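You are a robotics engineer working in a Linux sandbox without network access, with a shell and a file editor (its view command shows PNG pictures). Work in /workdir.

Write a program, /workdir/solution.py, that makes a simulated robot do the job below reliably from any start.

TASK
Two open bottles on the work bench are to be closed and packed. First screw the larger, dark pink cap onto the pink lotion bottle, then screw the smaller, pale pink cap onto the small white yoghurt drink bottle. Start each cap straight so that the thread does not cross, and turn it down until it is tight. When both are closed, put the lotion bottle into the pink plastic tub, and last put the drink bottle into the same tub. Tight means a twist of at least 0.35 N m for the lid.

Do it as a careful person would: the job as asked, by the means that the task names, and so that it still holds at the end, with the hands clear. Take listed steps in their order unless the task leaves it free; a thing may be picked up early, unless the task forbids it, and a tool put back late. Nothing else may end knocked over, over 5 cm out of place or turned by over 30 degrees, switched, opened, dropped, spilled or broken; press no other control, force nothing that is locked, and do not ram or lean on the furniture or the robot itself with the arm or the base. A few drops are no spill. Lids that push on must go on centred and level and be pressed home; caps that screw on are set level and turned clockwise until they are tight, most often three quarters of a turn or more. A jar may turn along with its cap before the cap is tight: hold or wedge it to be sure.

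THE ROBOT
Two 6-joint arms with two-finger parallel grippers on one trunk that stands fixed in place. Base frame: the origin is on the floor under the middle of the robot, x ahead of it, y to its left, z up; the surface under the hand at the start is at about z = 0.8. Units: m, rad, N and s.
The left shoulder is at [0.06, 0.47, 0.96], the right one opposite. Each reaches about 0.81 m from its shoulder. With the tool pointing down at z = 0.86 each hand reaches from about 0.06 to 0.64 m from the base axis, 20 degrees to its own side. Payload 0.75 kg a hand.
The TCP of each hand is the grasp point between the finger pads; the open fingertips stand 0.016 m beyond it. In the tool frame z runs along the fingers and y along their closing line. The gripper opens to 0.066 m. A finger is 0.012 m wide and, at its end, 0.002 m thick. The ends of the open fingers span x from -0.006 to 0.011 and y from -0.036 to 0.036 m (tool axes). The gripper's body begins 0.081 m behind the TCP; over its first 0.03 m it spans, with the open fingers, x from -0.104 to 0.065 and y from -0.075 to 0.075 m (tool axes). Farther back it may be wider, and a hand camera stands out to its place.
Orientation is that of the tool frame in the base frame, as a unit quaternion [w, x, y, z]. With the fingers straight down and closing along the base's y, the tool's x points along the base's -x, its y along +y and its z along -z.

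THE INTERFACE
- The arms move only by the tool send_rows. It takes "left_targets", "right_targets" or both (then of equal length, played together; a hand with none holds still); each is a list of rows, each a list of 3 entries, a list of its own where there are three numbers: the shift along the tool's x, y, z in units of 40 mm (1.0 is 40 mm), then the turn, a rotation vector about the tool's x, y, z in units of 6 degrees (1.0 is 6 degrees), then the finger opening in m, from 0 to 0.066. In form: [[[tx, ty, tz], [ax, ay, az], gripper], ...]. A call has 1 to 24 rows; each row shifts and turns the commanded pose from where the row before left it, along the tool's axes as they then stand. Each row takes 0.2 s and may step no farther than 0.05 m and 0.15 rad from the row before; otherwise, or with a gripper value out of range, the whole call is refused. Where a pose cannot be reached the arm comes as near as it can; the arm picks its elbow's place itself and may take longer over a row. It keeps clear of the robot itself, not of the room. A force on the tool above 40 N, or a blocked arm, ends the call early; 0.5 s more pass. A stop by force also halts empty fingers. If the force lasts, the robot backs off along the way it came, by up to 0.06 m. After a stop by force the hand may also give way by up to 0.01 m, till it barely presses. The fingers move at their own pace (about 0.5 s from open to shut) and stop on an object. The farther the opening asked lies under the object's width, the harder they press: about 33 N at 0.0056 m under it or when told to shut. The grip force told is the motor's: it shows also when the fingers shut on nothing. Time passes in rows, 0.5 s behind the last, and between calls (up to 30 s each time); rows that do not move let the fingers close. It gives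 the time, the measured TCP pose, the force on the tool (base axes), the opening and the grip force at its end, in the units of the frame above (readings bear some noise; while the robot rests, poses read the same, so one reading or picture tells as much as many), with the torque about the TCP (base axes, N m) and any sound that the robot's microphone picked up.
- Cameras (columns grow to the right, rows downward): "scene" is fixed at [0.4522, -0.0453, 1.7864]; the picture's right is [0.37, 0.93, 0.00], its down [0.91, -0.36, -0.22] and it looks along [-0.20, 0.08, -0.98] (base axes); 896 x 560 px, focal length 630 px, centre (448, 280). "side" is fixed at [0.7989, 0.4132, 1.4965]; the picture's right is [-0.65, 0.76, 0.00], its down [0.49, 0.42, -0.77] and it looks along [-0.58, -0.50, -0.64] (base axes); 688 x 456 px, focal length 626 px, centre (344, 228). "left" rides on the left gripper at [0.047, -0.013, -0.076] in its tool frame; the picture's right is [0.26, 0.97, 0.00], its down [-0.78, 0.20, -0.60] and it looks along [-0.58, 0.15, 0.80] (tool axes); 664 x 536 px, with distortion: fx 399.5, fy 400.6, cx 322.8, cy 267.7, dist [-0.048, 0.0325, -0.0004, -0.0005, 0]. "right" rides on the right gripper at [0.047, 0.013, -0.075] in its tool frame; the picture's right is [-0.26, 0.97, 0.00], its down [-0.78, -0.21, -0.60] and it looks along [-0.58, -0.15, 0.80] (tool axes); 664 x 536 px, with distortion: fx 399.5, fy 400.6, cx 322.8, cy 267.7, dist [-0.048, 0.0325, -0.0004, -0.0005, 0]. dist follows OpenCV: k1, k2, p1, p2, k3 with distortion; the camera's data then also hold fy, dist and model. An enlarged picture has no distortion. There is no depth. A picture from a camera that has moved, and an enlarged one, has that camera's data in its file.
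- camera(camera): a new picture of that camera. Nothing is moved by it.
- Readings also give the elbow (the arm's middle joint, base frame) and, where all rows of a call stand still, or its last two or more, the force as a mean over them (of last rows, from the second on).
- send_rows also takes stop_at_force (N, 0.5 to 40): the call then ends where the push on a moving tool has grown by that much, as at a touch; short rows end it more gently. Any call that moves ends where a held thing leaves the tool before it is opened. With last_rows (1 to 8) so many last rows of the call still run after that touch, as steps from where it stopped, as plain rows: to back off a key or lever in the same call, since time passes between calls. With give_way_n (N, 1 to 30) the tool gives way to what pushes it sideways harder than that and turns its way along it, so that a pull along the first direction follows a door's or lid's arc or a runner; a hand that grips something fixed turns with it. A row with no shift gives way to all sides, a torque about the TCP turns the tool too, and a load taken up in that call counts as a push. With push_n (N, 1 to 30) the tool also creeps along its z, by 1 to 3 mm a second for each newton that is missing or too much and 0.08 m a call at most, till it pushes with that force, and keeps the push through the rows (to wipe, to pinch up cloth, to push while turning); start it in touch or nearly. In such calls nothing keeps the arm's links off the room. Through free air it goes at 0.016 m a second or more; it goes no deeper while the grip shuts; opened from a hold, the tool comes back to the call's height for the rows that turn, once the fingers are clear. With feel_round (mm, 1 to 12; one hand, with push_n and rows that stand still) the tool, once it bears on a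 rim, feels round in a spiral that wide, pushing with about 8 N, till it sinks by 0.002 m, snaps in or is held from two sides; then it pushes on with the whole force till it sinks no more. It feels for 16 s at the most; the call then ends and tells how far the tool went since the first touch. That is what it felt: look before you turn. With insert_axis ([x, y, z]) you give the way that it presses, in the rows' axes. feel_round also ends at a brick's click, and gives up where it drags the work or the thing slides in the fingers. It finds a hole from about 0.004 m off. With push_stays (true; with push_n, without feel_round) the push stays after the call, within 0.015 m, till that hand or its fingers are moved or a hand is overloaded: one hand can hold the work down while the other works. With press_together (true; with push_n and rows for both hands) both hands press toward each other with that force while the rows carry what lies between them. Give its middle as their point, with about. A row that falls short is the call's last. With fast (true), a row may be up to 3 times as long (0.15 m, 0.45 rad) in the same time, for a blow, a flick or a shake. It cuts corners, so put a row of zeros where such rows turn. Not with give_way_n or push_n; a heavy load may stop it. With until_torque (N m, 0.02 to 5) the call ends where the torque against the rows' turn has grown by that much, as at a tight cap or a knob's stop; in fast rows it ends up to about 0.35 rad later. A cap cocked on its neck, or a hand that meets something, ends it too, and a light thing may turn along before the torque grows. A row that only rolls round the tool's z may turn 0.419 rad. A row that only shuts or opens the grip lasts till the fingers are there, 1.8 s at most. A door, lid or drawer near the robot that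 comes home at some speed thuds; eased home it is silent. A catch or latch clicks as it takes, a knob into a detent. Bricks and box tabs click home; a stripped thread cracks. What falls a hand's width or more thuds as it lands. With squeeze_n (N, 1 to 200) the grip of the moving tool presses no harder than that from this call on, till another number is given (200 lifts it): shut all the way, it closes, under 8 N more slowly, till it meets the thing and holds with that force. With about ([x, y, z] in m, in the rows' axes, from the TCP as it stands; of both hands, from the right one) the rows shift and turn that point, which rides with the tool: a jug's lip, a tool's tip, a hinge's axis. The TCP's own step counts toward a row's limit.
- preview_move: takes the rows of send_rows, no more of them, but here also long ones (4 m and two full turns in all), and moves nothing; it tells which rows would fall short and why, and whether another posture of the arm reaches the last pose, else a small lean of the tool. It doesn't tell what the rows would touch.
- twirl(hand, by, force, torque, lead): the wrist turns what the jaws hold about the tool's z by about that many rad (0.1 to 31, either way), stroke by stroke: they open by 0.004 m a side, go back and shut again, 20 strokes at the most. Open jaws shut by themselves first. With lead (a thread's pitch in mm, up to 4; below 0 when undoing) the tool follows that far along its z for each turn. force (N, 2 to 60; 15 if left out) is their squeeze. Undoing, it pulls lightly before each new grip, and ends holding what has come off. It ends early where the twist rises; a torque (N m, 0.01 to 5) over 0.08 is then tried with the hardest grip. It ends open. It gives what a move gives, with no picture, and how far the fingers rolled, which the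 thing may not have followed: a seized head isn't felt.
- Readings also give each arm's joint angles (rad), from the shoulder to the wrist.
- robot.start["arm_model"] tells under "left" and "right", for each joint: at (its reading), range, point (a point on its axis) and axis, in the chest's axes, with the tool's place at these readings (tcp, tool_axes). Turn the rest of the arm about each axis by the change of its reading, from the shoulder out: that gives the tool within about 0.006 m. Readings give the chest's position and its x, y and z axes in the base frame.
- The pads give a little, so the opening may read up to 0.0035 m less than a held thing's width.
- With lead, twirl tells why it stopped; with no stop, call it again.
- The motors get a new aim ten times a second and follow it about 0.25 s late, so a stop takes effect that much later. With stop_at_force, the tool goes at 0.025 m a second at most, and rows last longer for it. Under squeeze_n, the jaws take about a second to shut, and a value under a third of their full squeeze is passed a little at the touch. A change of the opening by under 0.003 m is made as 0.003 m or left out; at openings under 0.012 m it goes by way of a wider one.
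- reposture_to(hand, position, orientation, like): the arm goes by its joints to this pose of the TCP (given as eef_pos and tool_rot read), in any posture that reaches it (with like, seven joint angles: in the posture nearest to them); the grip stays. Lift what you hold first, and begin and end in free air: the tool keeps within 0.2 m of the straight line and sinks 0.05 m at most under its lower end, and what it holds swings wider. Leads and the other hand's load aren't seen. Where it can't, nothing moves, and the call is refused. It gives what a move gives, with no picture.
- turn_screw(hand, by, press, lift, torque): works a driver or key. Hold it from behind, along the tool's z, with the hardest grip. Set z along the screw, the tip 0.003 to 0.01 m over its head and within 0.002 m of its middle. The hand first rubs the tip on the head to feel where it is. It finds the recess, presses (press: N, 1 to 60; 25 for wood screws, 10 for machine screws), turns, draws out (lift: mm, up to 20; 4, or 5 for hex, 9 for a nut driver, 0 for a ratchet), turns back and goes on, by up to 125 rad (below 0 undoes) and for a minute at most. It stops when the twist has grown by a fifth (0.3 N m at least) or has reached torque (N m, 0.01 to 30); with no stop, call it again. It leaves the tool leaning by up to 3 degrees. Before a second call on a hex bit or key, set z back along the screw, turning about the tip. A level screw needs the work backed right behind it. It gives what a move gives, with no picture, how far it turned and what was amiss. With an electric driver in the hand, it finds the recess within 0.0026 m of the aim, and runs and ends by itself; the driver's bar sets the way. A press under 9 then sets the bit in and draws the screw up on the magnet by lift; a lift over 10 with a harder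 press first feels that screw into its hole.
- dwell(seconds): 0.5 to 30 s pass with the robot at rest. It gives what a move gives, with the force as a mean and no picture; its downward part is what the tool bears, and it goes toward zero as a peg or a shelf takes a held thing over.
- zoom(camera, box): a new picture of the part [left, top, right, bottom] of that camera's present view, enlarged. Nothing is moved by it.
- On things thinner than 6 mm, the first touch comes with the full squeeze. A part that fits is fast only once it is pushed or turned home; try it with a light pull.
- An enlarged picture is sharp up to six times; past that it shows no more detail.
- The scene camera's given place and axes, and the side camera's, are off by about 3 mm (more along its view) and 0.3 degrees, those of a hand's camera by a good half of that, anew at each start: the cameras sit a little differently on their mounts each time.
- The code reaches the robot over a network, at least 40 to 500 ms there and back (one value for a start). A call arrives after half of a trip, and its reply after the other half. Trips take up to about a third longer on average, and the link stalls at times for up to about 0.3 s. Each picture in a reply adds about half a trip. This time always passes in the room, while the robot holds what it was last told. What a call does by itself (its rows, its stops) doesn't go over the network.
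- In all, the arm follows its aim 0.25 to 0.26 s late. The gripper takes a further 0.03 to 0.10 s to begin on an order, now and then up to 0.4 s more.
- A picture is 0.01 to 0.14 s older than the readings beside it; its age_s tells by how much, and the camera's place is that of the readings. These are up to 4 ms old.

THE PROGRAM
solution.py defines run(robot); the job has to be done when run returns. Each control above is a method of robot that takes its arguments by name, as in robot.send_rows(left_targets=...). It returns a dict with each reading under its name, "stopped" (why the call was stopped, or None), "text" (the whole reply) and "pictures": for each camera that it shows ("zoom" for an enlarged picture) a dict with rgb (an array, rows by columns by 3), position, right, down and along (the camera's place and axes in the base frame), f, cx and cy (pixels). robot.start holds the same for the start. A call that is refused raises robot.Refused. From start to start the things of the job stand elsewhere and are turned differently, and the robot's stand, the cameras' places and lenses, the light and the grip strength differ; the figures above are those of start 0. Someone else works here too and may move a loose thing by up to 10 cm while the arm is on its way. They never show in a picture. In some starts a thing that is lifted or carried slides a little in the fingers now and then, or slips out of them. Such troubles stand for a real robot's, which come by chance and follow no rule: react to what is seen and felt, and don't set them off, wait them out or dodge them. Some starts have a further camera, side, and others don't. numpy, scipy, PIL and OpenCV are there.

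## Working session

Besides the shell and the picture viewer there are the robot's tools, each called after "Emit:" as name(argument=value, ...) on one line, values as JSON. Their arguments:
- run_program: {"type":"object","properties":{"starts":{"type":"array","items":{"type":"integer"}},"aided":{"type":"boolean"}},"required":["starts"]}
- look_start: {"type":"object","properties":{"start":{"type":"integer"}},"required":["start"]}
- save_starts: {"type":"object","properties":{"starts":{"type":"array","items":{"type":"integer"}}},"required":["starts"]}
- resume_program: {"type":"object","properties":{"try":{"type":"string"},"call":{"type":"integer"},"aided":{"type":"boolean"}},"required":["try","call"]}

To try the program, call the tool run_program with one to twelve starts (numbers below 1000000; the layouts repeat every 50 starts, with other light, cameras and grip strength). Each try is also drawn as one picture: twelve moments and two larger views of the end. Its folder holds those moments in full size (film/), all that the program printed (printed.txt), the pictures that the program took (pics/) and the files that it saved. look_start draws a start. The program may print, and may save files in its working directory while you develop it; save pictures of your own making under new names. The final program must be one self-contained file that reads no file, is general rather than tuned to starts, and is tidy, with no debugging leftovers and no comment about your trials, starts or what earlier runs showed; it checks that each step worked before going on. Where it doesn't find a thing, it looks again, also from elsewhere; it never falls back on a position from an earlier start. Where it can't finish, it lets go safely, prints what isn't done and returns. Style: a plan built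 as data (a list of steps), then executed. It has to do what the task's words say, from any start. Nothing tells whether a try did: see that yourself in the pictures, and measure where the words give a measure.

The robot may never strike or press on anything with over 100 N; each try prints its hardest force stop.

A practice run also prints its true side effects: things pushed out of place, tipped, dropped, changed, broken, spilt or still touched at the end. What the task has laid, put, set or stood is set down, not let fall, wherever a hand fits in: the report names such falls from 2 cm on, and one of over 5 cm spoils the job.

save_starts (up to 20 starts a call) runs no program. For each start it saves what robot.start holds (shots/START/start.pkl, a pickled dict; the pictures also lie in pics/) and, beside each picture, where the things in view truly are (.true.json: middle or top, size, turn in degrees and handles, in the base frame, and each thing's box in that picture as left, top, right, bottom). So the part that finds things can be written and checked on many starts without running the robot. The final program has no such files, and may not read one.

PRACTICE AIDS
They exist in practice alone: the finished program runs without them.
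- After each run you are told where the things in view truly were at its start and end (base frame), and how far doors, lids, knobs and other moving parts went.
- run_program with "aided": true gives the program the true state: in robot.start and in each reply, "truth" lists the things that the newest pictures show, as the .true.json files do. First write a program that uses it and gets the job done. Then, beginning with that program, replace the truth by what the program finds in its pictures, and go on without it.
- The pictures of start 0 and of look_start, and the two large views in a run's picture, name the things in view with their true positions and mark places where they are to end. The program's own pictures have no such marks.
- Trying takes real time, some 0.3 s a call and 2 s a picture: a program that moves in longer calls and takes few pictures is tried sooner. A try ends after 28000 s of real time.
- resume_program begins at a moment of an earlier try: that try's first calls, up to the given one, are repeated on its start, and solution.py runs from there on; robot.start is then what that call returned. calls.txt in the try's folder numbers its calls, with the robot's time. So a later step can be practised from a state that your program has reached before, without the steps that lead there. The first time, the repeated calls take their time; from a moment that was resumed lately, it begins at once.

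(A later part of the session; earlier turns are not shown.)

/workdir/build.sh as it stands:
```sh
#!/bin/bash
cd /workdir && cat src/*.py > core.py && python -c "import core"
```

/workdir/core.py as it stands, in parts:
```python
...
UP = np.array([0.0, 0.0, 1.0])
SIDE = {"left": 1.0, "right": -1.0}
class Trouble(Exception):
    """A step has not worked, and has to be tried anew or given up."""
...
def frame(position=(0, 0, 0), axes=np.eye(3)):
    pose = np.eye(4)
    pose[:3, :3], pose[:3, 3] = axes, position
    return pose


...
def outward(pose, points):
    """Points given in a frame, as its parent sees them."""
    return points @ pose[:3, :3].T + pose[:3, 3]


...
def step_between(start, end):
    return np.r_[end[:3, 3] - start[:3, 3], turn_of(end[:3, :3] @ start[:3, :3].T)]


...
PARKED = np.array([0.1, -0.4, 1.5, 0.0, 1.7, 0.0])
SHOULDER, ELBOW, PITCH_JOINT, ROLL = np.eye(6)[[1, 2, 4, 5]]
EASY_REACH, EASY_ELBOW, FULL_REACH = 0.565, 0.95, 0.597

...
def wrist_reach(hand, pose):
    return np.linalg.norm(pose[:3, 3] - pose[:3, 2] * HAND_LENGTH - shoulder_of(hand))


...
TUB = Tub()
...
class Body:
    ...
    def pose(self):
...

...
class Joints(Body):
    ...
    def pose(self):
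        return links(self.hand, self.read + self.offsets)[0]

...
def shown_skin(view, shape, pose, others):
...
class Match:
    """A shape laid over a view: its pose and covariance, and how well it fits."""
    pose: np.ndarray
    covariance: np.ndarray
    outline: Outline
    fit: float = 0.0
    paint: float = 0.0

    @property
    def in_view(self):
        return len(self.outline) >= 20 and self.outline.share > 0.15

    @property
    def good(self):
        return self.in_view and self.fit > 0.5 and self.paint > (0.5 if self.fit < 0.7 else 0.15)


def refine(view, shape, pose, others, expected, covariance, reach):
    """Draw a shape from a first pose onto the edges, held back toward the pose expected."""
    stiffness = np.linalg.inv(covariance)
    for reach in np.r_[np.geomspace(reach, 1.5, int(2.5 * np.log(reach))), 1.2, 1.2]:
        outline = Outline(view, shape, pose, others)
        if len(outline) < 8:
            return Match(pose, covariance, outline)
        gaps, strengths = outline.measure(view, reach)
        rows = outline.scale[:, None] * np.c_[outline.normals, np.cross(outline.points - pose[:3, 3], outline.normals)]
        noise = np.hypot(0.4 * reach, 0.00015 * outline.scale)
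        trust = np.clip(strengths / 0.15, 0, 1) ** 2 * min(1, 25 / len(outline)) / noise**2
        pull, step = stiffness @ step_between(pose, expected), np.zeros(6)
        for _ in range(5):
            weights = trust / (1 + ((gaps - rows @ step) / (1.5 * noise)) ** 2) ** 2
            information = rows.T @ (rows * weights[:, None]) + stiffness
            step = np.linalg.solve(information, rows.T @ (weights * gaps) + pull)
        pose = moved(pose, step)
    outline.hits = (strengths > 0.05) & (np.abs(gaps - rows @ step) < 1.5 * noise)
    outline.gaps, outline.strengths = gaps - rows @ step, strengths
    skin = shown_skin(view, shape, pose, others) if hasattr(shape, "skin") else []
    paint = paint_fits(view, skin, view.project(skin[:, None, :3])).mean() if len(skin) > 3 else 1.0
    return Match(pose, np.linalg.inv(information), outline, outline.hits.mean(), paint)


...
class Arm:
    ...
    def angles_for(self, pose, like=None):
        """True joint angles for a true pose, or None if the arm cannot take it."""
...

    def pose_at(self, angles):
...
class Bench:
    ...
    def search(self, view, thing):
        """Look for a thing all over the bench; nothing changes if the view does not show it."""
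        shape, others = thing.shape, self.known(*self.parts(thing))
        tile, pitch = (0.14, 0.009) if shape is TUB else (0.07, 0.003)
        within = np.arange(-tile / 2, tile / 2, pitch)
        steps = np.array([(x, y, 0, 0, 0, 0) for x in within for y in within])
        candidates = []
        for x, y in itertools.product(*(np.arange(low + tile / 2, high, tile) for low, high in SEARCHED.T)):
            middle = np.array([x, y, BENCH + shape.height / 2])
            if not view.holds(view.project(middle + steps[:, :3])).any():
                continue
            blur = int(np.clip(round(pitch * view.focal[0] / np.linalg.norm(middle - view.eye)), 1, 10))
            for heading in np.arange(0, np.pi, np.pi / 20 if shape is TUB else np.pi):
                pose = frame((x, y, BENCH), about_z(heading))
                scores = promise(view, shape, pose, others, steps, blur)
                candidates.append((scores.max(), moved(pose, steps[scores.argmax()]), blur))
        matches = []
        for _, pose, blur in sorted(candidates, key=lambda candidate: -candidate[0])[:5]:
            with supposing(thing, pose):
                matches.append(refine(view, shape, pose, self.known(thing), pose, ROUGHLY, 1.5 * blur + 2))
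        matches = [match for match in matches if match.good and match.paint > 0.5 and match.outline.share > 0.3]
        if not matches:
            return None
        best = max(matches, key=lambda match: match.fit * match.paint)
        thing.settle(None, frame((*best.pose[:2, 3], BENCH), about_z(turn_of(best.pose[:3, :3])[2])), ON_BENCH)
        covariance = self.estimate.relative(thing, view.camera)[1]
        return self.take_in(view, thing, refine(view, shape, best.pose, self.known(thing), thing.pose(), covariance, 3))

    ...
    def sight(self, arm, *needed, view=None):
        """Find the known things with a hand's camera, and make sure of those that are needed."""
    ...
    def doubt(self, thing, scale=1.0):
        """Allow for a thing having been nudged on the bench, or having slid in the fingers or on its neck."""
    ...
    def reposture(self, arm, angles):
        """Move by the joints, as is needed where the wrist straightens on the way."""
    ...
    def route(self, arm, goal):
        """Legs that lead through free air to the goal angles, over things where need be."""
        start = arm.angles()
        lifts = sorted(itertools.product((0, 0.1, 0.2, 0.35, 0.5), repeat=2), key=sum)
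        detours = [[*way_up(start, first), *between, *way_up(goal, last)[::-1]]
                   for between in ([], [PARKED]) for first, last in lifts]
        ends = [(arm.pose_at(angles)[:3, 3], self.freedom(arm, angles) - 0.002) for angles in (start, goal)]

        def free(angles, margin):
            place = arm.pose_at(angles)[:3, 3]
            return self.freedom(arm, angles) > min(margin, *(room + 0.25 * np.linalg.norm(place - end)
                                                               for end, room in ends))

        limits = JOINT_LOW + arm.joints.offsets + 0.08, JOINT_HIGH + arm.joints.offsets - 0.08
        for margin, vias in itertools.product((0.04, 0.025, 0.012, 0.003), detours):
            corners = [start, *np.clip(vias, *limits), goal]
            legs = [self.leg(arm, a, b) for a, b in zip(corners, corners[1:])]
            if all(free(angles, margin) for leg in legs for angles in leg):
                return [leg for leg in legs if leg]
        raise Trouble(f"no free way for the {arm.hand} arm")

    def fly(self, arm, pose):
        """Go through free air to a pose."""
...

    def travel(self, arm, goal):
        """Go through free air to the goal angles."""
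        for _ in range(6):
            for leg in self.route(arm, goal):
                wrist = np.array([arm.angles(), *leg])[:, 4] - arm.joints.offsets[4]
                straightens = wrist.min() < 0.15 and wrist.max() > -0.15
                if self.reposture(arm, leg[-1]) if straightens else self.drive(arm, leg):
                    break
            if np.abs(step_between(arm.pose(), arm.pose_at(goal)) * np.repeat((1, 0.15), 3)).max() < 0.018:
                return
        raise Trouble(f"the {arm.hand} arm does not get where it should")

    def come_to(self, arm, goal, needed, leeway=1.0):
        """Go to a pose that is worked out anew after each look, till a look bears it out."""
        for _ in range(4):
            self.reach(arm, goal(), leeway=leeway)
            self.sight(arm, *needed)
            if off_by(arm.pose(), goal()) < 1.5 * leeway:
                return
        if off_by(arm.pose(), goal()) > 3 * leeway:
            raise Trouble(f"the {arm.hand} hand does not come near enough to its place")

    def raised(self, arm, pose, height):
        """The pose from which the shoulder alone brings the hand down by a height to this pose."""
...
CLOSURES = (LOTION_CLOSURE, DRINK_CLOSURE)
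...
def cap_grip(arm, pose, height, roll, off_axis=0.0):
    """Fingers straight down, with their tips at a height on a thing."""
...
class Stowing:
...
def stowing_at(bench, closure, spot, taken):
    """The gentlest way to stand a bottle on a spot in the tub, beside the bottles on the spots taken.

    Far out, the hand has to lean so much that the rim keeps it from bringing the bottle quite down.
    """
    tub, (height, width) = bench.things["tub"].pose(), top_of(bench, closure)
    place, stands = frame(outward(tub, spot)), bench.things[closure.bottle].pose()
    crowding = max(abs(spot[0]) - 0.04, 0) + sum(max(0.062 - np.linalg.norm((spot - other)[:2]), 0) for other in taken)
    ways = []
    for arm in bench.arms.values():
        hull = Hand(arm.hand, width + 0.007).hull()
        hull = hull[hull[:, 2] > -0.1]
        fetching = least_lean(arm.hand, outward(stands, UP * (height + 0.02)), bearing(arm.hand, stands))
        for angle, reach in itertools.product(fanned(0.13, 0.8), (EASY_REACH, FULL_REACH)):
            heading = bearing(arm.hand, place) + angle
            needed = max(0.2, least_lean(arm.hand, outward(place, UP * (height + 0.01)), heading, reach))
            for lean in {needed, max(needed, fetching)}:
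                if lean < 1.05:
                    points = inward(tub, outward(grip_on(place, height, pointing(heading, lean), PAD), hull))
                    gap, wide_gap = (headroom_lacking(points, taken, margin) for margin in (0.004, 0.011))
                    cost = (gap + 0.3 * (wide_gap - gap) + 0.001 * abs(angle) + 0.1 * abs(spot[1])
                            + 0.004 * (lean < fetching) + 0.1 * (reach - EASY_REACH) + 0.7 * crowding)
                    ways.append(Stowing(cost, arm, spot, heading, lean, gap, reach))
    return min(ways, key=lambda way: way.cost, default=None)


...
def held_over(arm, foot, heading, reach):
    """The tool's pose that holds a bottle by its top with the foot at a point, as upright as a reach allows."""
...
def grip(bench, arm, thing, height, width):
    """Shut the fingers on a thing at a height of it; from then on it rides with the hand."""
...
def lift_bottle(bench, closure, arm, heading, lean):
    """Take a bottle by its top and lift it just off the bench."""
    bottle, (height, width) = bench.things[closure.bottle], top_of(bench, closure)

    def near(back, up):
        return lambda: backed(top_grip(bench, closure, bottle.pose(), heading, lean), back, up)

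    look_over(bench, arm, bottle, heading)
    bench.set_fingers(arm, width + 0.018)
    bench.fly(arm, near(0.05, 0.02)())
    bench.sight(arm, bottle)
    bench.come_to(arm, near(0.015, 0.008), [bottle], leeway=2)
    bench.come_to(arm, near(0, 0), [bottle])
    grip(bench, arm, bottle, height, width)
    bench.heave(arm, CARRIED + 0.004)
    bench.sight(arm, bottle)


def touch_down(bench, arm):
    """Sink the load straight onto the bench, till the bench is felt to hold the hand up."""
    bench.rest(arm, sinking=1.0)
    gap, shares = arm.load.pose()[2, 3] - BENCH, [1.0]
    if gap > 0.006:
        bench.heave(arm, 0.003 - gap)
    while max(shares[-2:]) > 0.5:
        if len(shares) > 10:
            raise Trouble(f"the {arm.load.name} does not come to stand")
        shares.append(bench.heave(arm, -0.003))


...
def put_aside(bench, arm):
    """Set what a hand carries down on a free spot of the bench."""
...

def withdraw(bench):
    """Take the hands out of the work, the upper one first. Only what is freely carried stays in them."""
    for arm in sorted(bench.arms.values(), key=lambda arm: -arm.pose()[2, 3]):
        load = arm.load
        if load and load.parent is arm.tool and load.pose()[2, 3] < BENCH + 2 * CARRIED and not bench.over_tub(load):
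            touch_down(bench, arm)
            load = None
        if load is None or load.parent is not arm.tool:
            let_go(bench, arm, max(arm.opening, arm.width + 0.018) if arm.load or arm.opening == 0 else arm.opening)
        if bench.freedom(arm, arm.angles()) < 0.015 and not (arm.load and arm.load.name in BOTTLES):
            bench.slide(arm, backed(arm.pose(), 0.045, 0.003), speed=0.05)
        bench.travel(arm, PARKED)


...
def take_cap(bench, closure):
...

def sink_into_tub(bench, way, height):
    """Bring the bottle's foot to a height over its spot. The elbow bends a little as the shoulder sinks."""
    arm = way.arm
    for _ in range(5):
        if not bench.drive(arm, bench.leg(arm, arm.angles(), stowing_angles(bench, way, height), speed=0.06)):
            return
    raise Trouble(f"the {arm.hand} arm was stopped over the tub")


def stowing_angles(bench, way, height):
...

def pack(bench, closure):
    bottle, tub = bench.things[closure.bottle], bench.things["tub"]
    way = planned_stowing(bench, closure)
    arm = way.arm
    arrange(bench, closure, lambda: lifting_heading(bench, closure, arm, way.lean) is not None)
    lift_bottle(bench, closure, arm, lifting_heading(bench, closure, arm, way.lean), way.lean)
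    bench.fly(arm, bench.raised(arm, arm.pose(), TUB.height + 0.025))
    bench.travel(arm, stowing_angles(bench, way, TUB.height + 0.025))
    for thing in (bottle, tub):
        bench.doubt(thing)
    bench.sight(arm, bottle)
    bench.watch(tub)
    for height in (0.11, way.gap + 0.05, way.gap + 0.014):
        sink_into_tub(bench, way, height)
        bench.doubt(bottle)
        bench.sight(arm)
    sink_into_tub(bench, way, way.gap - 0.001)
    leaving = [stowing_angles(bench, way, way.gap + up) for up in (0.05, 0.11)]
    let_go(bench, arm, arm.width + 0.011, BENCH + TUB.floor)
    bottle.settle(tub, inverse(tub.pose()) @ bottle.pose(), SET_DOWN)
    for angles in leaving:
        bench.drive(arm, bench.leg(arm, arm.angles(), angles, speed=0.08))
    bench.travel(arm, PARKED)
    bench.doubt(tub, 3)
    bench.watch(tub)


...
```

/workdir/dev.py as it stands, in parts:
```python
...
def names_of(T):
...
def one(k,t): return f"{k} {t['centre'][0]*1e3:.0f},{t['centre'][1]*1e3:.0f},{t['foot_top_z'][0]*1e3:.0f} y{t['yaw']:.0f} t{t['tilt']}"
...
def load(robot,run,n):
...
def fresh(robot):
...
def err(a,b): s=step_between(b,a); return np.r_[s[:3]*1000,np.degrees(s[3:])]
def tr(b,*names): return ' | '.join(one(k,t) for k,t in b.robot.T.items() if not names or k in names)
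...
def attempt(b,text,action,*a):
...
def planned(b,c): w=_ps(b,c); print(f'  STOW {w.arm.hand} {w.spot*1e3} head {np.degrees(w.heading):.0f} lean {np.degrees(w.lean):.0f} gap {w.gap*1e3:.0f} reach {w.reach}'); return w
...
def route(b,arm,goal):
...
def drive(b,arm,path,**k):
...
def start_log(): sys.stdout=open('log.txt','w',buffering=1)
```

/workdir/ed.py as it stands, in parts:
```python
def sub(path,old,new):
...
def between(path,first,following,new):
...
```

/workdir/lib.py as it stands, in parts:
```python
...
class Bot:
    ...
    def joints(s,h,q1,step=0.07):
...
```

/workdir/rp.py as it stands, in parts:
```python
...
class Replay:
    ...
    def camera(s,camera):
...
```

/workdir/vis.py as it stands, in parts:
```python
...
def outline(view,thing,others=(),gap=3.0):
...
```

```bash
cd /workdir && sed -n '/heave 24/,$p' runs/047_start10/log.txt | cut -c1-260; grep -B1 -A14 "stopped over the tub" runs/046_start97/log.txt | head -3; sed -n '/put the lotion/,/Could not/p' runs/046_start97/log.txt | grep -E "STOP|STOW" | cut -c1-150;  sed -n '/put the lotion/,/Could not/p' runs/046_start16/log.txt | cut -c1-150
```

```text
  heave 24 share 0.66 est z 816.2 t1.5 fz -4.6 lot 259,35,815 y139 t2
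  313_right lar:0.93/0.56/0.68 lot:0.87/0.99/0.25 
  route 313 from [261.  33. 817.] [ 1.19  0.31  1.69  0.    0.54 -0.  ] free 17: [ 267.   49. 1000.] f27 [ 1.19 -0.02  1.69  0.    0.54 -0.  ]
   drove 314 to [268.  48. 999.] miss [-0.    0.    0.    0.01  0.   -0.01] 
  route 314 from [268.  48. 999.] [ 1.19 -0.02  1.69  0.01  0.54 -0.01] free 128: [ 555.  -97. 1008.] f47 [ 462. -146. 1168.] f62 [604. -66. 981.] f42 [ 0.47  0.77  0.44  0.5   1.29 -0.67]
   drove 315 to [ 555. -102. 1011.] miss [-0.01 -0.01 -0.   -0.    0.01  0.01] 
   drove 316 to [ 462. -148. 1170.] miss [-0.01  0.   -0.    0.01  0.01 -0.01] 
   drove 317 to [599. -69. 973.] miss [ 0.    0.01 -0.   -0.    0.02 -0.  ] 
  318_right lar:0.93/0.87/0.67 lot:0.94/1.00/0.26 
  319_scene tub:1.00/0.99/0.60 lar:0.80/1.00/0.71 lot:0.82/1.00/0.64 dri:0.85/1.00/0.27 
  320_side sma:1.00/1.00/1.00 tub:0.68/1.00/0.94 lot:0.75/0.92/0.80 dri:0.80/1.00/0.73 lar:0.77/1.00/0.72 
   drove 321 to [606. -64. 916.] miss [-0.    0.   -0.01  0.   -0.01  0.  ] 
  322_right lar:0.93/0.88/0.67 lot:0.92/0.92/0.26 
   drove 323 to [605. -66. 854.] miss [ 0.   -0.01  0.01 -0.01 -0.01 -0.  ] 
  324_right lar:0.92/0.89/0.67 lot:0.92/0.59/0.26 
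   drove 325 to [605. -66. 812.] miss [ 0.    0.    0.01 -0.   -0.01 -0.01] 
  326_right lar:0.94/0.92/0.46 tub:0.93/1.00/0.14 
   drove 327 to [607. -63. 804.] miss [-0.    0.    0.    0.01 -0.01 -0.  ] 
  LETGO est [607. -63. 804.] t1 true lot 605,-60,804 y137 t0
   drove 330 to [601. -73. 977.] miss [ 0.    0.   -0.    0.   -0.01  0.  ] 
   drove 331 to [ 595.  -83. 1041.] miss [ 0.   -0.01  0.   -0.    0.    0.  ] 
  route 331 from [ 595.  -83. 1041.] [ 0.5   0.83  0.48  0.43  1.26 -0.66] free 79: [ 509. -126. 1190.] f90 [ 575. -104. 1021.] f53 [ 331. -443. 1207.] f59 [ 0.1 -0.4  1.5  0.   1.7  0. ]
   drove 332 to [ 511. -127. 1189.] miss [-0.   -0.02  0.04  0.01 -0.03 -0.01] 
   drove 333 to [ 567. -110. 1019.] miss [-0.   -0.03  0.04 -0.    0.01  0.  ] 
   drove 334 to [ 336. -443. 1202.] miss [ 0.01  0.03 -0.01 -0.02  0.02  0.  ] 
  335_scene lar:0.93/1.00/0.93 tub:1.00/1.00/0.76 lot:0.64/0.61/0.62 dri:0.86/1.00/0.27 
  336_side tub:0.69/1.00/1.00 sma:1.00/1.00/1.00 dri:0.87/1.00/0.75 lar:1.00/1.00/0.40 
END 336 lot 607,-58,804 y137 t0 | dri 352,-37,800 y60 t0 | lar 607,-58,904 y124 t0 | sma 352,-37,897 y149 t0 | tub 568,-62,800 y169 t0
  [423] STOP stopped in row 3 (right hand): the force on the tool passed its limit at 40 N (the readings are from after the
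Could not put the lotion bottle into the tub: the right arm was stopped over the tub.
=== take the hands away call 423 t 533.8
  STOW right [28. -8.  4.] head 19 lean 34 gap 0 reach 0.597
  [419] STOP stopped in row 5 (right hand): the force on the tool passed its limit at 40 N (the readings are from after the
  [420] STOP stopped in row 3 (right hand): the force on the tool passed its limit at 40 N (the readings are from after the
  [421] STOP stopped in row 3 (right hand): the force on the tool passed its limit at 40 N (the readings are from after the
  [422] STOP stopped in row 4 (right hand): the force on the tool passed its limit at 40 N (the readings are from after the
  [423] STOP stopped in row 3 (right hand): the force on the tool passed its limit at 40 N (the readings are from after the
  STOW right [28. -8.  4.] head 26 lean 27 gap 0 reach 0.597
  [478] STOP stopped in row 6 (right hand): the force on the tool passed its limit at 40 N (the readings are from after the
  [479] STOP stopped in row 3 (right hand): the force on the tool passed its limit at 40 N (the readings are from after the
  STOW right [-35.   0.   4.] head 8 lean 47 gap 1 reach 0.597
=== put the lotion bottle into the tub call 240 t 336.0
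  STOW right [28. -8.  4.] head 10 lean 36 gap 0 reach 0.565
  242_right lar:0.95/0.82/1.00 lot:0.73/1.00/0.70 tub:0.79/1.00/0.19 
  245_right lar:0.97/0.95/0.84 
  251_right lar:0.96/0.90/0.92 
  257_right lar:0.94/0.91/1.00 lot:1.00/1.00/0.14 
  263_right lar:0.97/0.91/1.00 
  269_right lar:0.96/0.89/1.00 
Could not put the lotion bottle into the tub: the right hand does not come near enough to its place.
=== put the lotion bottle into the tub call 281 t 383.2
  STOW right [28. -8.  4.] head 10 lean 36 gap 0 reach 0.565
  283_right lar:0.95/0.98/1.00 lot:0.72/1.00/0.69 
  289_right lar:0.97/0.93/1.00 lot:0.99/1.00/0.16 
  293_right lar:0.85/0.91/1.00 lot:0.96/1.00/0.21 
  298_right lar:0.83/0.92/1.00 lot:0.91/1.00/0.24 
  heave 24 share 0.58 est z 814.0 t1.1 fz -6.8 lot 347,131,814 y134 t1
  302_right lar:0.78/0.86/0.69 lot:0.89/1.00/0.24 
  306_right lar:0.73/1.00/0.70 lot:0.95/1.00/0.24 
  307_scene tub:0.84/0.98/0.79 lar:0.75/1.00/0.51 lot:0.61/1.00/0.48 
  308_side tub:0.82/1.00/1.00 sma:0.86/1.00/1.00 lot:0.79/1.00/0.72 dri:0.92/1.00/0.35 
  310_right lar:0.75/1.00/0.69 lot:0.95/0.99/0.23 
  312_right lar:0.83/0.97/0.68 lot:0.98/0.86/0.24 
  314_right lar:0.88/1.00/0.70 lot:0.93/0.55/0.22 
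  LETGO est [556. -56. 805.] t0 true lot 551,-59,804 y79 t0
  321_scene tub:0.87/0.97/1.00 lar:0.87/1.00/0.95 lot:0.75/0.64/0.43 
  322_side tub:0.84/1.00/1.00 sma:0.87/1.00/1.00 dri:0.93/1.00/0.36 
=== put the drink bottle into the tub call 322 t 443.2
  STOW right [-35.   0.   4.] head -2 lean 23 gap 0 reach 0.565
  324_right sma:1.00/0.99/1.00 dri:0.69/0.95/0.73 tub:0.79/1.00/0.15 
  327_right sma:0.92/1.00/1.00 dri:0.82/0.92/0.23 tub:0.78/1.00/0.13 
  330_right sma:0.88/1.00/1.00 dri:0.78/0.91/0.38 
  336_right sma:0.82/1.00/1.00 dri:0.72/0.92/0.40 
  heave 24 share 0.69 est z 816.6 t1.8 fz -7.5 dri 276,-36,816 y-97 t2
  340_right sma:0.77/1.00/0.75 dri:0.76/0.94/0.41 
  344_right sma:0.77/1.00/0.76 dri:0.87/1.00/0.39 
  345_scene lar:0.89/1.00/1.00 tub:0.84/1.00/0.77 dri:0.76/1.00/0.51 lot:0.71/0.64/0.44 sma:0.58/1.00/0.38 
  346_side tub:0.85/1.00/1.00 dri:0.68/1.00/0.71 
  348_right sma:0.74/1.00/0.75 dri:0.82/1.00/0.39 tub:1.00/1.00/0.22 
  350_right sma:0.64/0.98/0.73 lar:0.91/1.00/0.56 dri:0.83/0.84/0.43 
  352_right sma:0.72/0.92/0.74 lar:0.82/1.00/0.55 dri:0.94/0.51/0.22 tub:0.96/1.00/0.12 
  LETGO est [ 556. -118.  804.] t0 true dri 553,-122,805 y-162 t1
  359_scene tub:0.87/1.00/1.00 lar:0.87/1.00/1.00 sma:0.86/1.00/1.00 dri:0.80/0.72/0.53 lot:0.71/0.66/0.44 
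  360_side tub:0.82/1.00/1.00 
Both bottles are closed and in the tub.
END 360 496.1 cpu 45 lot 551,-60,804 y79 t0 | dri 556,-125,804 y-162 t0 | lar 551,-60,904 y46 t0 | sma 556,-125,901 y97 t0 | tub 545,-87,800 y97 t0
```

```bash
cd /workdir; sed -n '1,/heave 24/p' runs/047_start10/log.txt | cut -c1-260
```

```text
=== pack call 290 t 408.2
  STOW right [-35.  -8.   4.] head 66 lean 34 gap 0 reach 0.597
  route 290 from [ 330. -443. 1207.] [ 0.1  -0.4   1.5   0.    1.7  -0.01] free 379: [ 215.  -81. 1010.] f157 [ 1.19  0.02  1.75  0.    1.08 -0.  ]
   drove 291 to [ 218.  -79. 1015.] miss [-0.   -0.   -0.02 -0.01  0.01  0.01] 
  292_right lar:0.92/0.22/1.00 lot:0.77/1.00/0.71 dri:0.86/0.94/0.67 sma:1.00/1.00/0.57 tub:0.72/1.00/0.15 
  route 293 from [ 218.  -79. 1014.] [ 1.19  0.02  1.73 -0.    1.08  0.01] free 162: [248.   2. 985.] f53 [ 1.19  0.18  1.71 -0.    0.66  0.  ]
   drove 294 to [247.   3. 984.] miss [-0.    0.   -0.    0.01 -0.   -0.01] 
  295_right lar:0.96/0.67/1.00 sma:1.00/1.00/0.22 lot:0.99/1.00/0.16 
   drove 296 to [257.  21. 947.] miss [ 0.   -0.   -0.   -0.02 -0.    0.02] 
   drove 297 to [255.  18. 942.] miss [-0.   -0.    0.01  0.    0.    0.  ] 
   drove 298 to [256.  19. 943.] miss [-0.  0.  0.  0. -0. -0.] 
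  299_right lar:0.87/0.50/1.00 lot:0.91/0.93/0.22 
   drove 300 to [259.  28. 924.] miss [ 0.   -0.   -0.   -0.02 -0.    0.02] 
   drove 301 to [259.  27. 923.] miss [-0.  0. -0.  0.  0.  0.] 
   drove 302 to [260.  27. 922.] miss [-0.    0.    0.   -0.01 -0.    0.  ] 
   drove 303 to [259.  27. 923.] miss [-0.    0.   -0.   -0.01  0.    0.  ] 
   drove 304 to [258.  30. 925.] miss [-0.    0.   -0.    0.01 -0.01 -0.01] 
  305_right lar:0.86/0.67/1.00 lot:0.93/0.99/0.23 
   drove 306 to [260.  28. 925.] miss [-0.   -0.   -0.   -0.01  0.01  0.01] 
   drove 307 to [260.  26. 922.] miss [-0.    0.    0.   -0.01 -0.    0.01] 
   drove 308 to [258.  27. 923.] miss [ 0.    0.   -0.   -0.    0.01  0.  ] 
  309_right lar:0.84/0.63/1.00 lot:0.92/0.99/0.26 
   drove 312 to [260.  35. 816.] miss [-0.    0.01 -0.    0.01  0.01 -0.01] 
  heave 24 share 0.66 est z 816.2 t1.5 fz -4.6 lot 259,35,815 y139 t2
```

```bash
cd /workdir && ls runs/046_start10 | grep -v ck_ ; ls runs/046_start10/pics | sed -n '1,400p' | tr '\n' ' ' | cut -c1-300; cat > solution.py <<'EOF'
import sys; sys.path.insert(0,'/workdir')
from dev import *
def run(robot):
    start_log(); s=robot.start
    print(s['text']); print(names_of(s.get('truth')))
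    r=robot.camera(camera='side'); cv2.imwrite('side.png',r['pictures']['side']['rgb'][...,::-1]); print([one(k,t) for k,t in names_of(r.get('truth')).items()])
EOF
```

```text
calls.txt
film
film.png
log.txt
ov
pics
printed.txt
solution.py
000_left.json 000_left.png 000_right.json 000_right.png 000_scene.json 000_scene.png 000_side.json 000_side.png 004_zoom.json 004_zoom.png 011_left.json 011_left.png 014_left.json 014_left.png 020_left.json 020_left.png 026_left.json 026_left.png 032_right.json 032_right.png 036_right.json 036_right
```

Emit:
resume_program(try="046_start10", call=312, aided=true)

```text
start 10: the program ran to its end; ended at 461 s after 1 calls; force stops 0; side effects: lotion/cap is still touched; picture: runs/048_start10/film.png
truly, at the start (base frame, m): lotion bottle middle [0.259, 0.032, 0.858], turned 141.0 degrees; yoghurt drink middle [0.36, 0.018, 0.851], turned 72.0 degrees; pink strainer tub top [0.568, -0.062, 0.804], turned 169.0 degrees; lid middle [0.3, 0.18, 0.81], turned -90.0 degrees; lid middle [0.3, -0.2, 0.805], turned -90.0 degrees; pink strainer tub middle [0.568, -0.062, 0.876], turned 169.0 degrees; stiff noodle dough bar middle [0.5, 0.31, 0.821], turned -86.0 degrees
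truly, at the end (base frame, m): lotion bottle middle [0.569, -0.061, 1.109], turned 149.0 degrees; yoghurt drink middle [0.352, -0.037, 0.851], turned 60.0 degrees; lid middle [0.558, -0.072, 1.158], turned 136.0 degrees; cup sealer lever middle [0.725, -0.25, 1.033], turned to -0.0 degrees (shut 0.0, open 44.0); pink strainer tub middle [0.568, -0.062, 0.876], turned 169.0 degrees; cake press lever middle [0.726, 0.12, 0.977], turned to -0.0 degrees (shut 0.0, open 44.0); lid middle [0.352, -0.037, 0.902], turned 149.0 degrees; cup sealer power switch middle [0.626, -0.205, 0.817], turned to -10.0 degrees (shut -10.0, open 10.0); cumin jar middle [0.839, 0.091, 1.369], turned -93.0 degrees; red dates jar middle [0.84, -0.249, 1.369], turned -76.0 degrees; sesame mill middle [0.82, -0.05, 0.865], turned -90.0 degrees; cup sealer middle [0.777, -0.25, 0.887], turned -90.0 degrees; stiff noodle dough bar middle [0.5, 0.31, 0.821], turned -86.0 degrees
truly, parts that move: cup sealer lever turns from 0 (shut) to 44 (open) degrees: -0 at the start, -0 to -0 on the way, -0 at the end; cup sealer power switch turns from -10 (shut) to 10 (open) degrees: -10 at the start, -10 to -10 on the way, -10 at the end; cake press lever turns from 0 (shut) to 44 (open) degrees: -0 at the start, -0 to -0 on the way, -0 at the end
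```

```bash
cd /workdir; grep -v "^left\|chest" runs/048_start10/log.txt | cut -c1-300
```

```text
time_s: 460.4
right_eef_pos: [0.5528, -0.075, 1.1728]
right_tool_rot: [0.402, -0.599, 0.664, 0.197]
right_force: [-24.0, -15.2, -16.3]
right_moment: [-0.21, 0.26, 0.26]
right_width: 0.0364
right_grip_force: 33.0
right_joint angles: [0.518, 0.639, 0.0, 0.492, 0.552, 1.253, -0.915]
right_elbow: [0.257, -0.358, 1.1649]
right joints allow a turn about the tool's z of: [3.84, -2.094]
{'lot': {'name': 'lotion bottle', 'centre': [0.569, -0.061, 1.109], 'size': [0.05, 0.05, 0.116], 'yaw': 149.0, 'tilt': 18, 'foot_top_z': [1.044, 1.173]}, 'dri': {'name': 'yoghurt drink', 'centre': [0.352, -0.037, 0.851], 'size': [0.046, 0.046, 0.103], 'yaw': 60.0, 'tilt': 0, 'foot_top_z': [0.8, 0.90
['lot 569,-61,1044 y149 t18', 'dri 352,-37,800 y60 t0', 'lar 558,-72,1142 y136 t18', 'tub 568,-62,800 y169 t0', 'sma 352,-37,897 y149 t0']
```

Emit:
resume_program(try="046_start10", call=307, aided=true)

```text
start 10: the program ran to its end; ended at 445 s after 1 calls; force stops 0; side effects: lotion/cap is still touched; picture: runs/049_start10/film.png
truly, at the start (base frame, m): lotion bottle middle [0.259, 0.032, 0.858], turned 141.0 degrees; yoghurt drink middle [0.36, 0.018, 0.851], turned 72.0 degrees; pink strainer tub top [0.568, -0.062, 0.804], turned 169.0 degrees; lid middle [0.3, 0.18, 0.81], turned -90.0 degrees; lid middle [0.3, -0.2, 0.805], turned -90.0 degrees; pink strainer tub middle [0.568, -0.062, 0.876], turned 169.0 degrees; stiff noodle dough bar middle [0.5, 0.31, 0.821], turned -86.0 degrees
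truly, at the end (base frame, m): lotion bottle middle [0.596, -0.072, 1.059], turned 139.0 degrees; yoghurt drink middle [0.352, -0.037, 0.851], turned 60.0 degrees; pink strainer tub top [0.568, -0.062, 0.804], turned 169.0 degrees; lid middle [0.59, -0.082, 1.109], turned 127.0 degrees; cup sealer lever middle [0.725, -0.25, 1.033], turned to -0.0 degrees (shut 0.0, open 44.0); pink strainer tub middle [0.568, -0.062, 0.876], turned 169.0 degrees; sesame mill crank middle [0.82, -0.106, 0.978], turned to -0.0 degrees (shut 0.0, open 360.0); cake press lever middle [0.726, 0.12, 0.977], turned to -0.0 degrees (shut 0.0, open 44.0); lid middle [0.352, -0.037, 0.902], turned 149.0 degrees; sesame mill middle [0.82, -0.05, 0.865], turned -90.0 degrees; cup sealer middle [0.777, -0.25, 0.887], turned -90.0 degrees; red dates jar middle [0.84, -0.249, 1.369], turned -76.0 degrees; mung bean cake press middle [0.755, 0.12, 0.85], turned -90.0 degrees; goji berries jar middle [0.839, 0.174, 1.369], turned -74.0 degrees; stiff noodle dough bar middle [0.5, 0.31, 0.821], turned -86.0 degrees; takeaway cup middle [0.62, -0.44, 0.848], turned -90.0 degrees
truly, parts that move: cup sealer lever turns from 0 (shut) to 44 (open) degrees: -0 at the start, -0 to -0 on the way, -0 at the end; cup sealer power switch turns from -10 (shut) to 10 (open) degrees: -10 at the start, -10 to -10 on the way, -10 at the end; cake press lever turns from 0 (shut) to 44 (open) degrees: -0 at the start, -0 to -0 on the way, -0 at the end; sesame mill crank turns from 0 (shut) to 360 (open) degrees: -0 at the start, -0 to -0 on the way, -0 at the end
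```

```bash
cd /workdir; grep -v "^left\|chest\|^{" runs/049_start10/log.txt | cut -c1-300; sed -n '312,319p' runs/047_start10/calls.txt
```

```text
time_s: 444.9
right_eef_pos: [0.5876, -0.0839, 1.1261]
right_tool_rot: [0.362, -0.527, 0.74, 0.209]
right_force: [-18.4, -9.9, -10.0]
right_moment: [0.18, -0.17, -0.04]
right_width: 0.0364
right_grip_force: 33.0
right_joint angles: [0.49, 0.798, 0.0, 0.328, 0.497, 1.306, -0.7]
right_elbow: [0.286, -0.349, 1.1269]
right joints allow a turn about the tool's z of: [3.665, -2.269]
['lot 596,-72,996 y139 t14', 'dri 352,-37,800 y60 t0', 'lar 590,-82,1094 y127 t14', 'tub 568,-62,800 y169 t0', 'sma 352,-37,897 y149 t0']
312 440.8 s send_rows
313 441.0 s camera
314 443.9 s send_rows
315 448.6 s send_rows
316 451.3 s send_rows
317 454.3 s send_rows
318 454.5 s camera
319 455.1 s zoom
```

```bash
cd /workdir && cat p5.py; cat > e2.py <<'EOF'
from ed import *
sub(40,'''    """A shape laid over a view: its pose and covariance, and how well it fits."""''','''    """A shape laid over a view: its pose and covariance, and how well it fits.

    fit is the share of the outline that lies on edges, blank the share that may have no edge because the
    background has the thing's own colour, and paint the share of the surface that has the right colour.
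    """''')
sub(40,"    fit: float = 0.0\n","    fit: float = 0.0\n    blank: float = 0.0\n")
sub(40,"return self.in_view and self.fit > 0.5 and self.paint > (0.5 if self.fit < 0.7 else 0.15)","return self.in_view and self.fit > (0.5 - 0.35 * self.blank if self.paint > 0.5 else 0.68)")
sub(40,"    skin = shown_skin(view, shape, pose, others) if hasattr","    blank = (strengths <= 0.05) & ~outline.change.any(1)\n    skin = shown_skin(view, shape, pose, others) if hasattr")
sub(40,"outline.hits.mean(), paint)","outline.hits.mean(), blank.mean(), paint)")
sub(60,"if match.good and match.paint > 0.5 and match.outline.share > 0.3]","if match.in_view and min(match.fit, match.paint) > 0.5\n                   and match.outline.share > 0.3]")
sub(10,"EASY_REACH, EASY_ELBOW, FULL_REACH = 0.565, 0.95, 0.597","EASY_REACH, EASY_ELBOW, FULL_REACH = 0.565, 0.95, 0.591")
sub(80,"(EASY_REACH, FULL_REACH)):","np.linspace(EASY_REACH, FULL_REACH, 3)):")
sub(80,"0.1 * (reach - EASY_REACH)","10 * (reach - EASY_REACH) ** 2")
sub(70,'''                   for between in ([], [PARKED]) for first, last in lifts]
''','''                   for between in ([], [PARKED]) for first, last in lifts]
        if np.abs(goal - start).max() < 0.2:
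            detours.insert(0, [start])
''')
between(70,'    def travel(self, arm, goal):','    def come_to','''    def travel(self, arm, goal):
        """Go through free air to the goal angles, by a new route wherever a leg has not ended as planned."""

        def miss(angles):
            return np.abs(step_between(arm.pose(), arm.pose_at(angles)) * np.repeat((1, 0.15), 3)).max()

        for _ in range(8):
            for leg in self.route(arm, goal):
                wrist = np.array([arm.angles(), *leg])[:, 4] - arm.joints.offsets[4]
                straightens = wrist.min() < 0.15 and wrist.max() > -0.15
                stopped = self.reposture(arm, leg[-1]) if straightens else self.drive(arm, leg)
                if stopped or miss(leg[-1]) > 0.035:
                    break
            if miss(goal) < 0.018:
                return
        raise Trouble(f"the {arm.hand} arm does not get where it should")

''')
sub(90,"while max(shares[-2:]) > 0.5:","while sum(shares[-2:]) > 0.3:")
sub(90,"if len(shares) > 10:","if len(shares) > 12:")
sub(90,'''    bench.come_to(arm, near(0, 0), [bottle])
    grip(bench, arm, bottle, height, width)''','''    bench.come_to(arm, near(0, 0), [bottle], leeway=1.3)
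    grip(bench, arm, bottle, height, width)''')
between(90,'def sink_into_tub','def pack(','''def stowing_angles(bench, way, height, farthest=np.inf):
    """The posture that holds the bottle's foot at a height over its spot, with the wrist no farther out than that."""
    foot = outward(bench.things["tub"].pose(), way.spot + UP * height)
    reach = min(way.reach + 0.025 * (height - way.gap), farthest)
    angles = way.arm.angles_for(held_over(way.arm, foot, way.heading, reach), PARKED)
    if angles is None:
        raise Trouble(f"the {way.arm.hand} arm does not reach into the tub")
    return angles


def sink_into_tub(bench, way, height):
    """Bring the bottle's foot to a height over its spot. The elbow bends a little as the shoulder sinks."""
    arm = way.arm
    for _ in range(5):
        farthest = max(wrist_reach(arm.hand, arm.joints.pose()) - 0.0005, EASY_REACH)
        if not bench.drive(arm, bench.leg(arm, arm.angles(), stowing_angles(bench, way, height, farthest), speed=0.06)):
            return
    raise Trouble(f"the {arm.hand} arm was stopped over the tub")


''')
sub(90,'''    bench.fly(arm, bench.raised(arm, arm.pose(), TUB.height + 0.025))
    bench.travel(arm, stowing_angles(bench, way, TUB.height + 0.025))''','''    bench.fly(arm, bench.raised(arm, arm.pose(), TUB.height + 0.02))
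    bench.travel(arm, stowing_angles(bench, way, TUB.height + 0.035))''')
EOF
python e2.py && ./build.sh && grep -n "def say" -A3 dbg.py
```

```text
from p3 import *
import core,time
def gaps(s):
    setup(s)
    for c in CLOSURES: b.things[c.cap].parent,b.things[c.cap].place=b.things[c.bottle],frame(UP*c.home)
    taken=[];out=[]
    for i,c in enumerate(CLOSURES):
        w=best_stowing(b,CLOSURES[i:],taken)
        if not w: out.append('none'); break
        taken.append(w.spot); out.append(f'{w.arm.hand[0]} {w.spot[0]*1e3:3.0f},{w.spot[1]*1e3:2.0f} l{np.degrees(w.lean):.0f} g{w.gap*1e3:2.0f} {"F" if w.reach>0.58 else "e"}')
    return ' | '.join(out)
for s in range(int(sys.argv[1]),50,2):
    t=L[s]['tub']; t0=time.process_time()
    print(f'{s:2d} {t[0,3]:.3f} {t[1,3]:6.3f} y{(np.degrees(np.arctan2(t[1,0],t[0,0]))+90)%180-90:4.0f}',gaps(s),f'{time.process_time()-t0:.0f}s',flush=True)
38:def say(m): return '-' if not m else f'{m.fit:.2f}/{m.paint:.2f}/{m.outline.share:.2f}'
```

```bash
cd /workdir && sed -i 's/{"F" if w.reach>0.58 else "e"}/{"F" if w.reach>0.585 else "m" if w.reach>0.57 else "e"}/' p5.py && (python p5.py 0 > a.txt & python p5.py 1 > b.txt; wait); cat a.txt b.txt | sort -n | grep -E " [Fm]|g[1-9][0-9]|g [5-9]|none"; cat a.txt b.txt | wc -l
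```

```text
 2 0.630 -0.002 y  89 l -28, 8 l53 g22 m | r  35, 0 l46 g30 m 9s
 4 0.598 -0.072 y  85 r  35,-8 l41 g12 m | r -28,-8 l37 g 0 m 7s
 5 0.618 -0.020 y   6 r -35,-8 l54 g26 F | r  28,-8 l40 g14 F 10s
 6 0.583  0.034 y  88 l  35, 8 l45 g15 m | l -28, 8 l34 g 0 F 11s
10 0.568 -0.062 y -11 r -28,-8 l38 g 3 m | r  35,-8 l29 g 0 m 8s
11 0.601 -0.064 y  20 r  35, 0 l30 g 0 e | r -35, 0 l46 g 0 m 4s
12 0.545 -0.007 y -40 l  35, 0 l30 g 0 e | r -28,-8 l36 g 0 m 12s
14 0.552 -0.041 y   7 r -28, 8 l28 g 0 e | r  35, 8 l40 g 1 m 7s
15 0.615 -0.004 y -88 l  28, 0 l45 g20 m | r -35, 0 l46 g25 m 11s
17 0.572 -0.059 y  86 r -28, 8 l35 g 0 F | r  35, 0 l28 g 3 m 8s
18 0.574 -0.008 y -24 l -42, 0 l32 g 5 m | r  21, 8 l43 g12 F 13s
19 0.611 -0.128 y  19 r  28, 8 l35 g 0 m | r -35, 0 l22 g 0 e 6s
20 0.547 -0.062 y -11 r  35, 8 l32 g 0 m | r -28, 8 l30 g 0 e 7s
21 0.613 -0.028 y   1 r  35, 8 l51 g23 F | r -28, 8 l38 g12 F 10s
22 0.654 -0.054 y  12 r -28, 8 l53 g30 F | r  35, 0 l38 g12 F 6s
23 0.666 -0.094 y  -5 r -35,-8 l53 g24 F | r  28,-8 l39 g13 F 7s
24 0.553 -0.072 y -19 r -35,-8 l33 g 0 m | r  28,-8 l28 g 0 e 9s
25 0.550 -0.056 y -13 r  28, 8 l37 g 0 m | r -35, 8 l31 g 0 e 8s
26 0.548 -0.057 y   3 r -28,-8 l35 g 0 m | r  35, 0 l21 g 0 m 8s
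27 0.596 -0.063 y  77 r -28,-8 l34 g 0 m | r  35,-8 l46 g 2 F 5s
28 0.604 -0.079 y -12 r -35,-8 l43 g13 m | r  28,-8 l37 g 3 m 6s
29 0.591 -0.054 y -22 r  35, 8 l39 g 4 F | r -28, 8 l35 g 1 m 8s
30 0.625  0.029 y   1 l  35, 0 l54 g28 F | l -28,-8 l41 g21 m 10s
31 0.610 -0.026 y  -8 r -35, 0 l54 g27 m | r  28,-8 l39 g13 F 10s
32 0.574 -0.048 y   8 r -28, 8 l31 g 0 e | r  35, 0 l47 g 1 m 5s
33 0.513  0.031 y  88 l  35, 8 l35 g 0 m | l -28, 8 l28 g 0 e 11s
34 0.591 -0.072 y  88 r -28, 8 l37 g 2 F | r  35, 8 l34 g 2 m 7s
37 0.533 -0.015 y  89 l  28,-8 l37 g 2 m | r -35,-8 l34 g 2 m 9s
38 0.575 -0.055 y  14 r  28,-8 l28 g 0 e | r -35,-8 l41 g 0 m 5s
41 0.576 -0.007 y  89 l  35, 0 l42 g12 m | r -28,-8 l39 g13 m 12s
42 0.617 -0.049 y  -5 r -35,-8 l49 g18 F | r  28,-8 l35 g10 F 9s
44 0.610 -0.107 y  26 r  28, 0 l38 g 1 m | r -35, 0 l24 g 0 e 5s
45 0.568 -0.031 y  10 r -28, 8 l33 g 0 e | r  35, 0 l45 g 0 F 6s
46 0.561 -0.027 y  -8 r -35,-8 l48 g17 e | r  28,-8 l37 g 0 m 10s
47 0.598 -0.033 y   7 r -28,-8 l44 g14 F | r  35, 0 l36 g11 m 8s
48 0.500 -0.048 y  59 l -28, 0 l34 g 0 m | r  35, 0 l11 g 0 e 3s
49 0.552 -0.014 y -21 r  35, 8 l41 g 6 m | r -28, 8 l34 g 0 m 11s
50
```

```bash
cd /workdir && cp core.py solution.py
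```

```text
(no output)
```

Emit:
run_program(starts=[15,63])

```text
start 15: the program ran to its end; ended at 442 s after 352 calls; force stops 0; side effects: none; picture: runs/050_start15/film.png
truly, at the start (base frame, m): lotion bottle middle [0.258, 0.067, 0.858], turned 59.0 degrees; yoghurt drink middle [0.392, -0.025, 0.851], turned -19.0 degrees; pink strainer tub top [0.615, -0.004, 0.804], turned 92.0 degrees; lid middle [0.3, 0.23, 0.81], turned -90.0 degrees; lid middle [0.3, -0.15, 0.805], turned -90.0 degrees; stiff noodle dough bar middle [0.5, 0.36, 0.821], turned -86.0 degrees; stiff noodle dough bar middle [0.555, 0.36, 0.821], turned -91.0 degrees; cake press lever middle [0.726, 0.17, 0.977], turned to -0.0 degrees (shut 0.0, open 44.0); pink strainer tub middle [0.615, -0.004, 0.876], turned 92.0 degrees
truly, at the end (base frame, m): lotion bottle middle [0.622, 0.023, 0.862], turned 76.0 degrees; yoghurt drink middle [0.62, -0.032, 0.855], turned -38.0 degrees; pink strainer tub top [0.614, 0.002, 0.804], turned 91.0 degrees; takeaway cup middle [0.53, -0.44, 0.848], turned -90.0 degrees; sauce dish middle [0.32, -0.6, 0.812], turned -90.0 degrees; stiff noodle dough bar middle [0.5, 0.36, 0.821], turned -86.0 degrees; noodle press crank middle [0.67, 0.513, 0.915], turned to 0.0 degrees (shut 0.0, open 360.0); stiff noodle dough bar middle [0.555, 0.36, 0.821], turned -91.0 degrees
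truly, parts that move: cake press lever turns from 0 (shut) to 44 (open) degrees: -0 at the start, -0 to -0 on the way, -0 at the end; noodle press crank turns from 0 (shut) to 360 (open) degrees: 0 at the start, 0 to 0 on the way, 0 at the end; cup sealer power switch turns from -10 (shut) to 10 (open) degrees: -10 at the start, -10 to -10 on the way, -10 at the end; cup sealer lever turns from 0 (shut) to 44 (open) degrees: -0 at the start, -0 to -0 on the way, -0 at the end; sesame mill drawer slides from 0 (shut) to 74 (open) mm: 0 at the start, 0 to 0 on the way, 0 at the end; sesame mill crank turns from 0 (shut) to 360 (open) degrees: -0 at the start, -0 to -0 on the way, -0 at the end; kitchen scale tare button slides from 0 (shut) to 2 (open) mm: -0 at the start, -0 to -0 on the way, -0 at the end; tea spoon drawer slides from 0 (shut) to 328 (open) mm: 0 at the start, 0 to 0 on the way, 0 at the end
Both bottles are closed and in the tub.

start 63: the program ran to its end; ended at 489 s after 364 calls; force stops 0; side effects: none; picture: runs/050_start63/film.png
truly, at the start (base frame, m): lotion bottle middle [0.424, 0.034, 0.858], turned 137.0 degrees; yoghurt drink middle [0.263, -0.083, 0.851], turned -13.0 degrees; pink strainer tub top [0.506, -0.122, 0.804], turned 88.0 degrees; lid middle [0.3, 0.13, 0.81], turned -90.0 degrees; lid middle [0.3, -0.25, 0.805], turned -90.0 degrees; pink strainer tub middle [0.506, -0.122, 0.876], turned 88.0 degrees; stiff noodle dough bar middle [0.5, 0.26, 0.821], turned -86.0 degrees
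truly, at the end (base frame, m): lotion bottle middle [0.514, -0.092, 0.862], turned 83.0 degrees; yoghurt drink middle [0.507, -0.158, 0.855], turned -96.0 degrees; pink strainer tub top [0.506, -0.122, 0.804], turned 88.0 degrees; takeaway cup middle [0.53, -0.54, 0.848], turned -90.0 degrees
truly, parts that move: noodle press crank turns from 0 (shut) to 360 (open) degrees: 0 at the start, 0 to 0 on the way, 0 at the end; cake press lever turns from 0 (shut) to 44 (open) degrees: -0 at the start, -0 to -0 on the way, -0 at the end; cup sealer power switch turns from -10 (shut) to 10 (open) degrees: -10 at the start, -10 to -10 on the way, -10 at the end; sesame mill drawer slides from 0 (shut) to 74 (open) mm: 0 at the start, 0 to 0 on the way, 0 at the end; cup sealer lever turns from 0 (shut) to 44 (open) degrees: -0 at the start, -0 to -0 on the way, -0 at the end; sesame mill crank turns from 0 (shut) to 360 (open) degrees: -0 at the start, -0 to -0 on the way, -0 at the end; tea spoon drawer slides from 0 (shut) to 328 (open) mm: 0 at the start, 0 to 0 on the way, 0 at the end
Both bottles are closed and in the tub.
```

```bash
cd /workdir; tail -n 12 runs/050*/printed.txt
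```

```text
==> runs/050_start15/printed.txt <==
Both bottles are closed and in the tub.

==> runs/050_start63/printed.txt <==
Both bottles are closed and in the tub.
```

```bash
cd /workdir && cp core.py old/fallback_050.py && cat > solution.py <<'EOF'
import sys; sys.path.insert(0,'/workdir')
from dev import *
def carry(b,c):
    arm=b.arms[c.capper]; core.take_cap(b,c)
    for x,y,z in ((0.3,0.25,0.1),(0.33,0.15,0.2),(0.3,0.25,0.12),(0.33,0.15,0.2)):
        b.fly(arm,core.cap_grip(arm,core.frame((x,y*core.SIDE[arm.hand],0.8+z)),0,0)); print('  at',b.robot.n,(arm.pose()[:3,3]*1e3).round(),arm.width)
    b.doubt(arm.load); b.sight(arm,arm.load); print('  held',err(arm.load.place,core.frame()).round(1))
    core.put_aside(b,arm)
def run(robot):
    start_log(); core.make_room=lambda *a:None; b=fresh(robot); core.attempt(b,'survey',core.survey)
    for c in (core.CLOSURES[0],core.CLOSURES[1]):
        if not core.attempt(b,'carry '+c.cap,carry,c):
            print('  arm at',[(a.pose()[:3,3]*1e3).round() for a in b.arms.values()])
            core.attempt(b,'withdraw',core.withdraw); core.attempt(b,'survey',core.survey); print(tr(b))
    print('END',b.robot.n,tr(b))
EOF
```

```text
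(no output)
```

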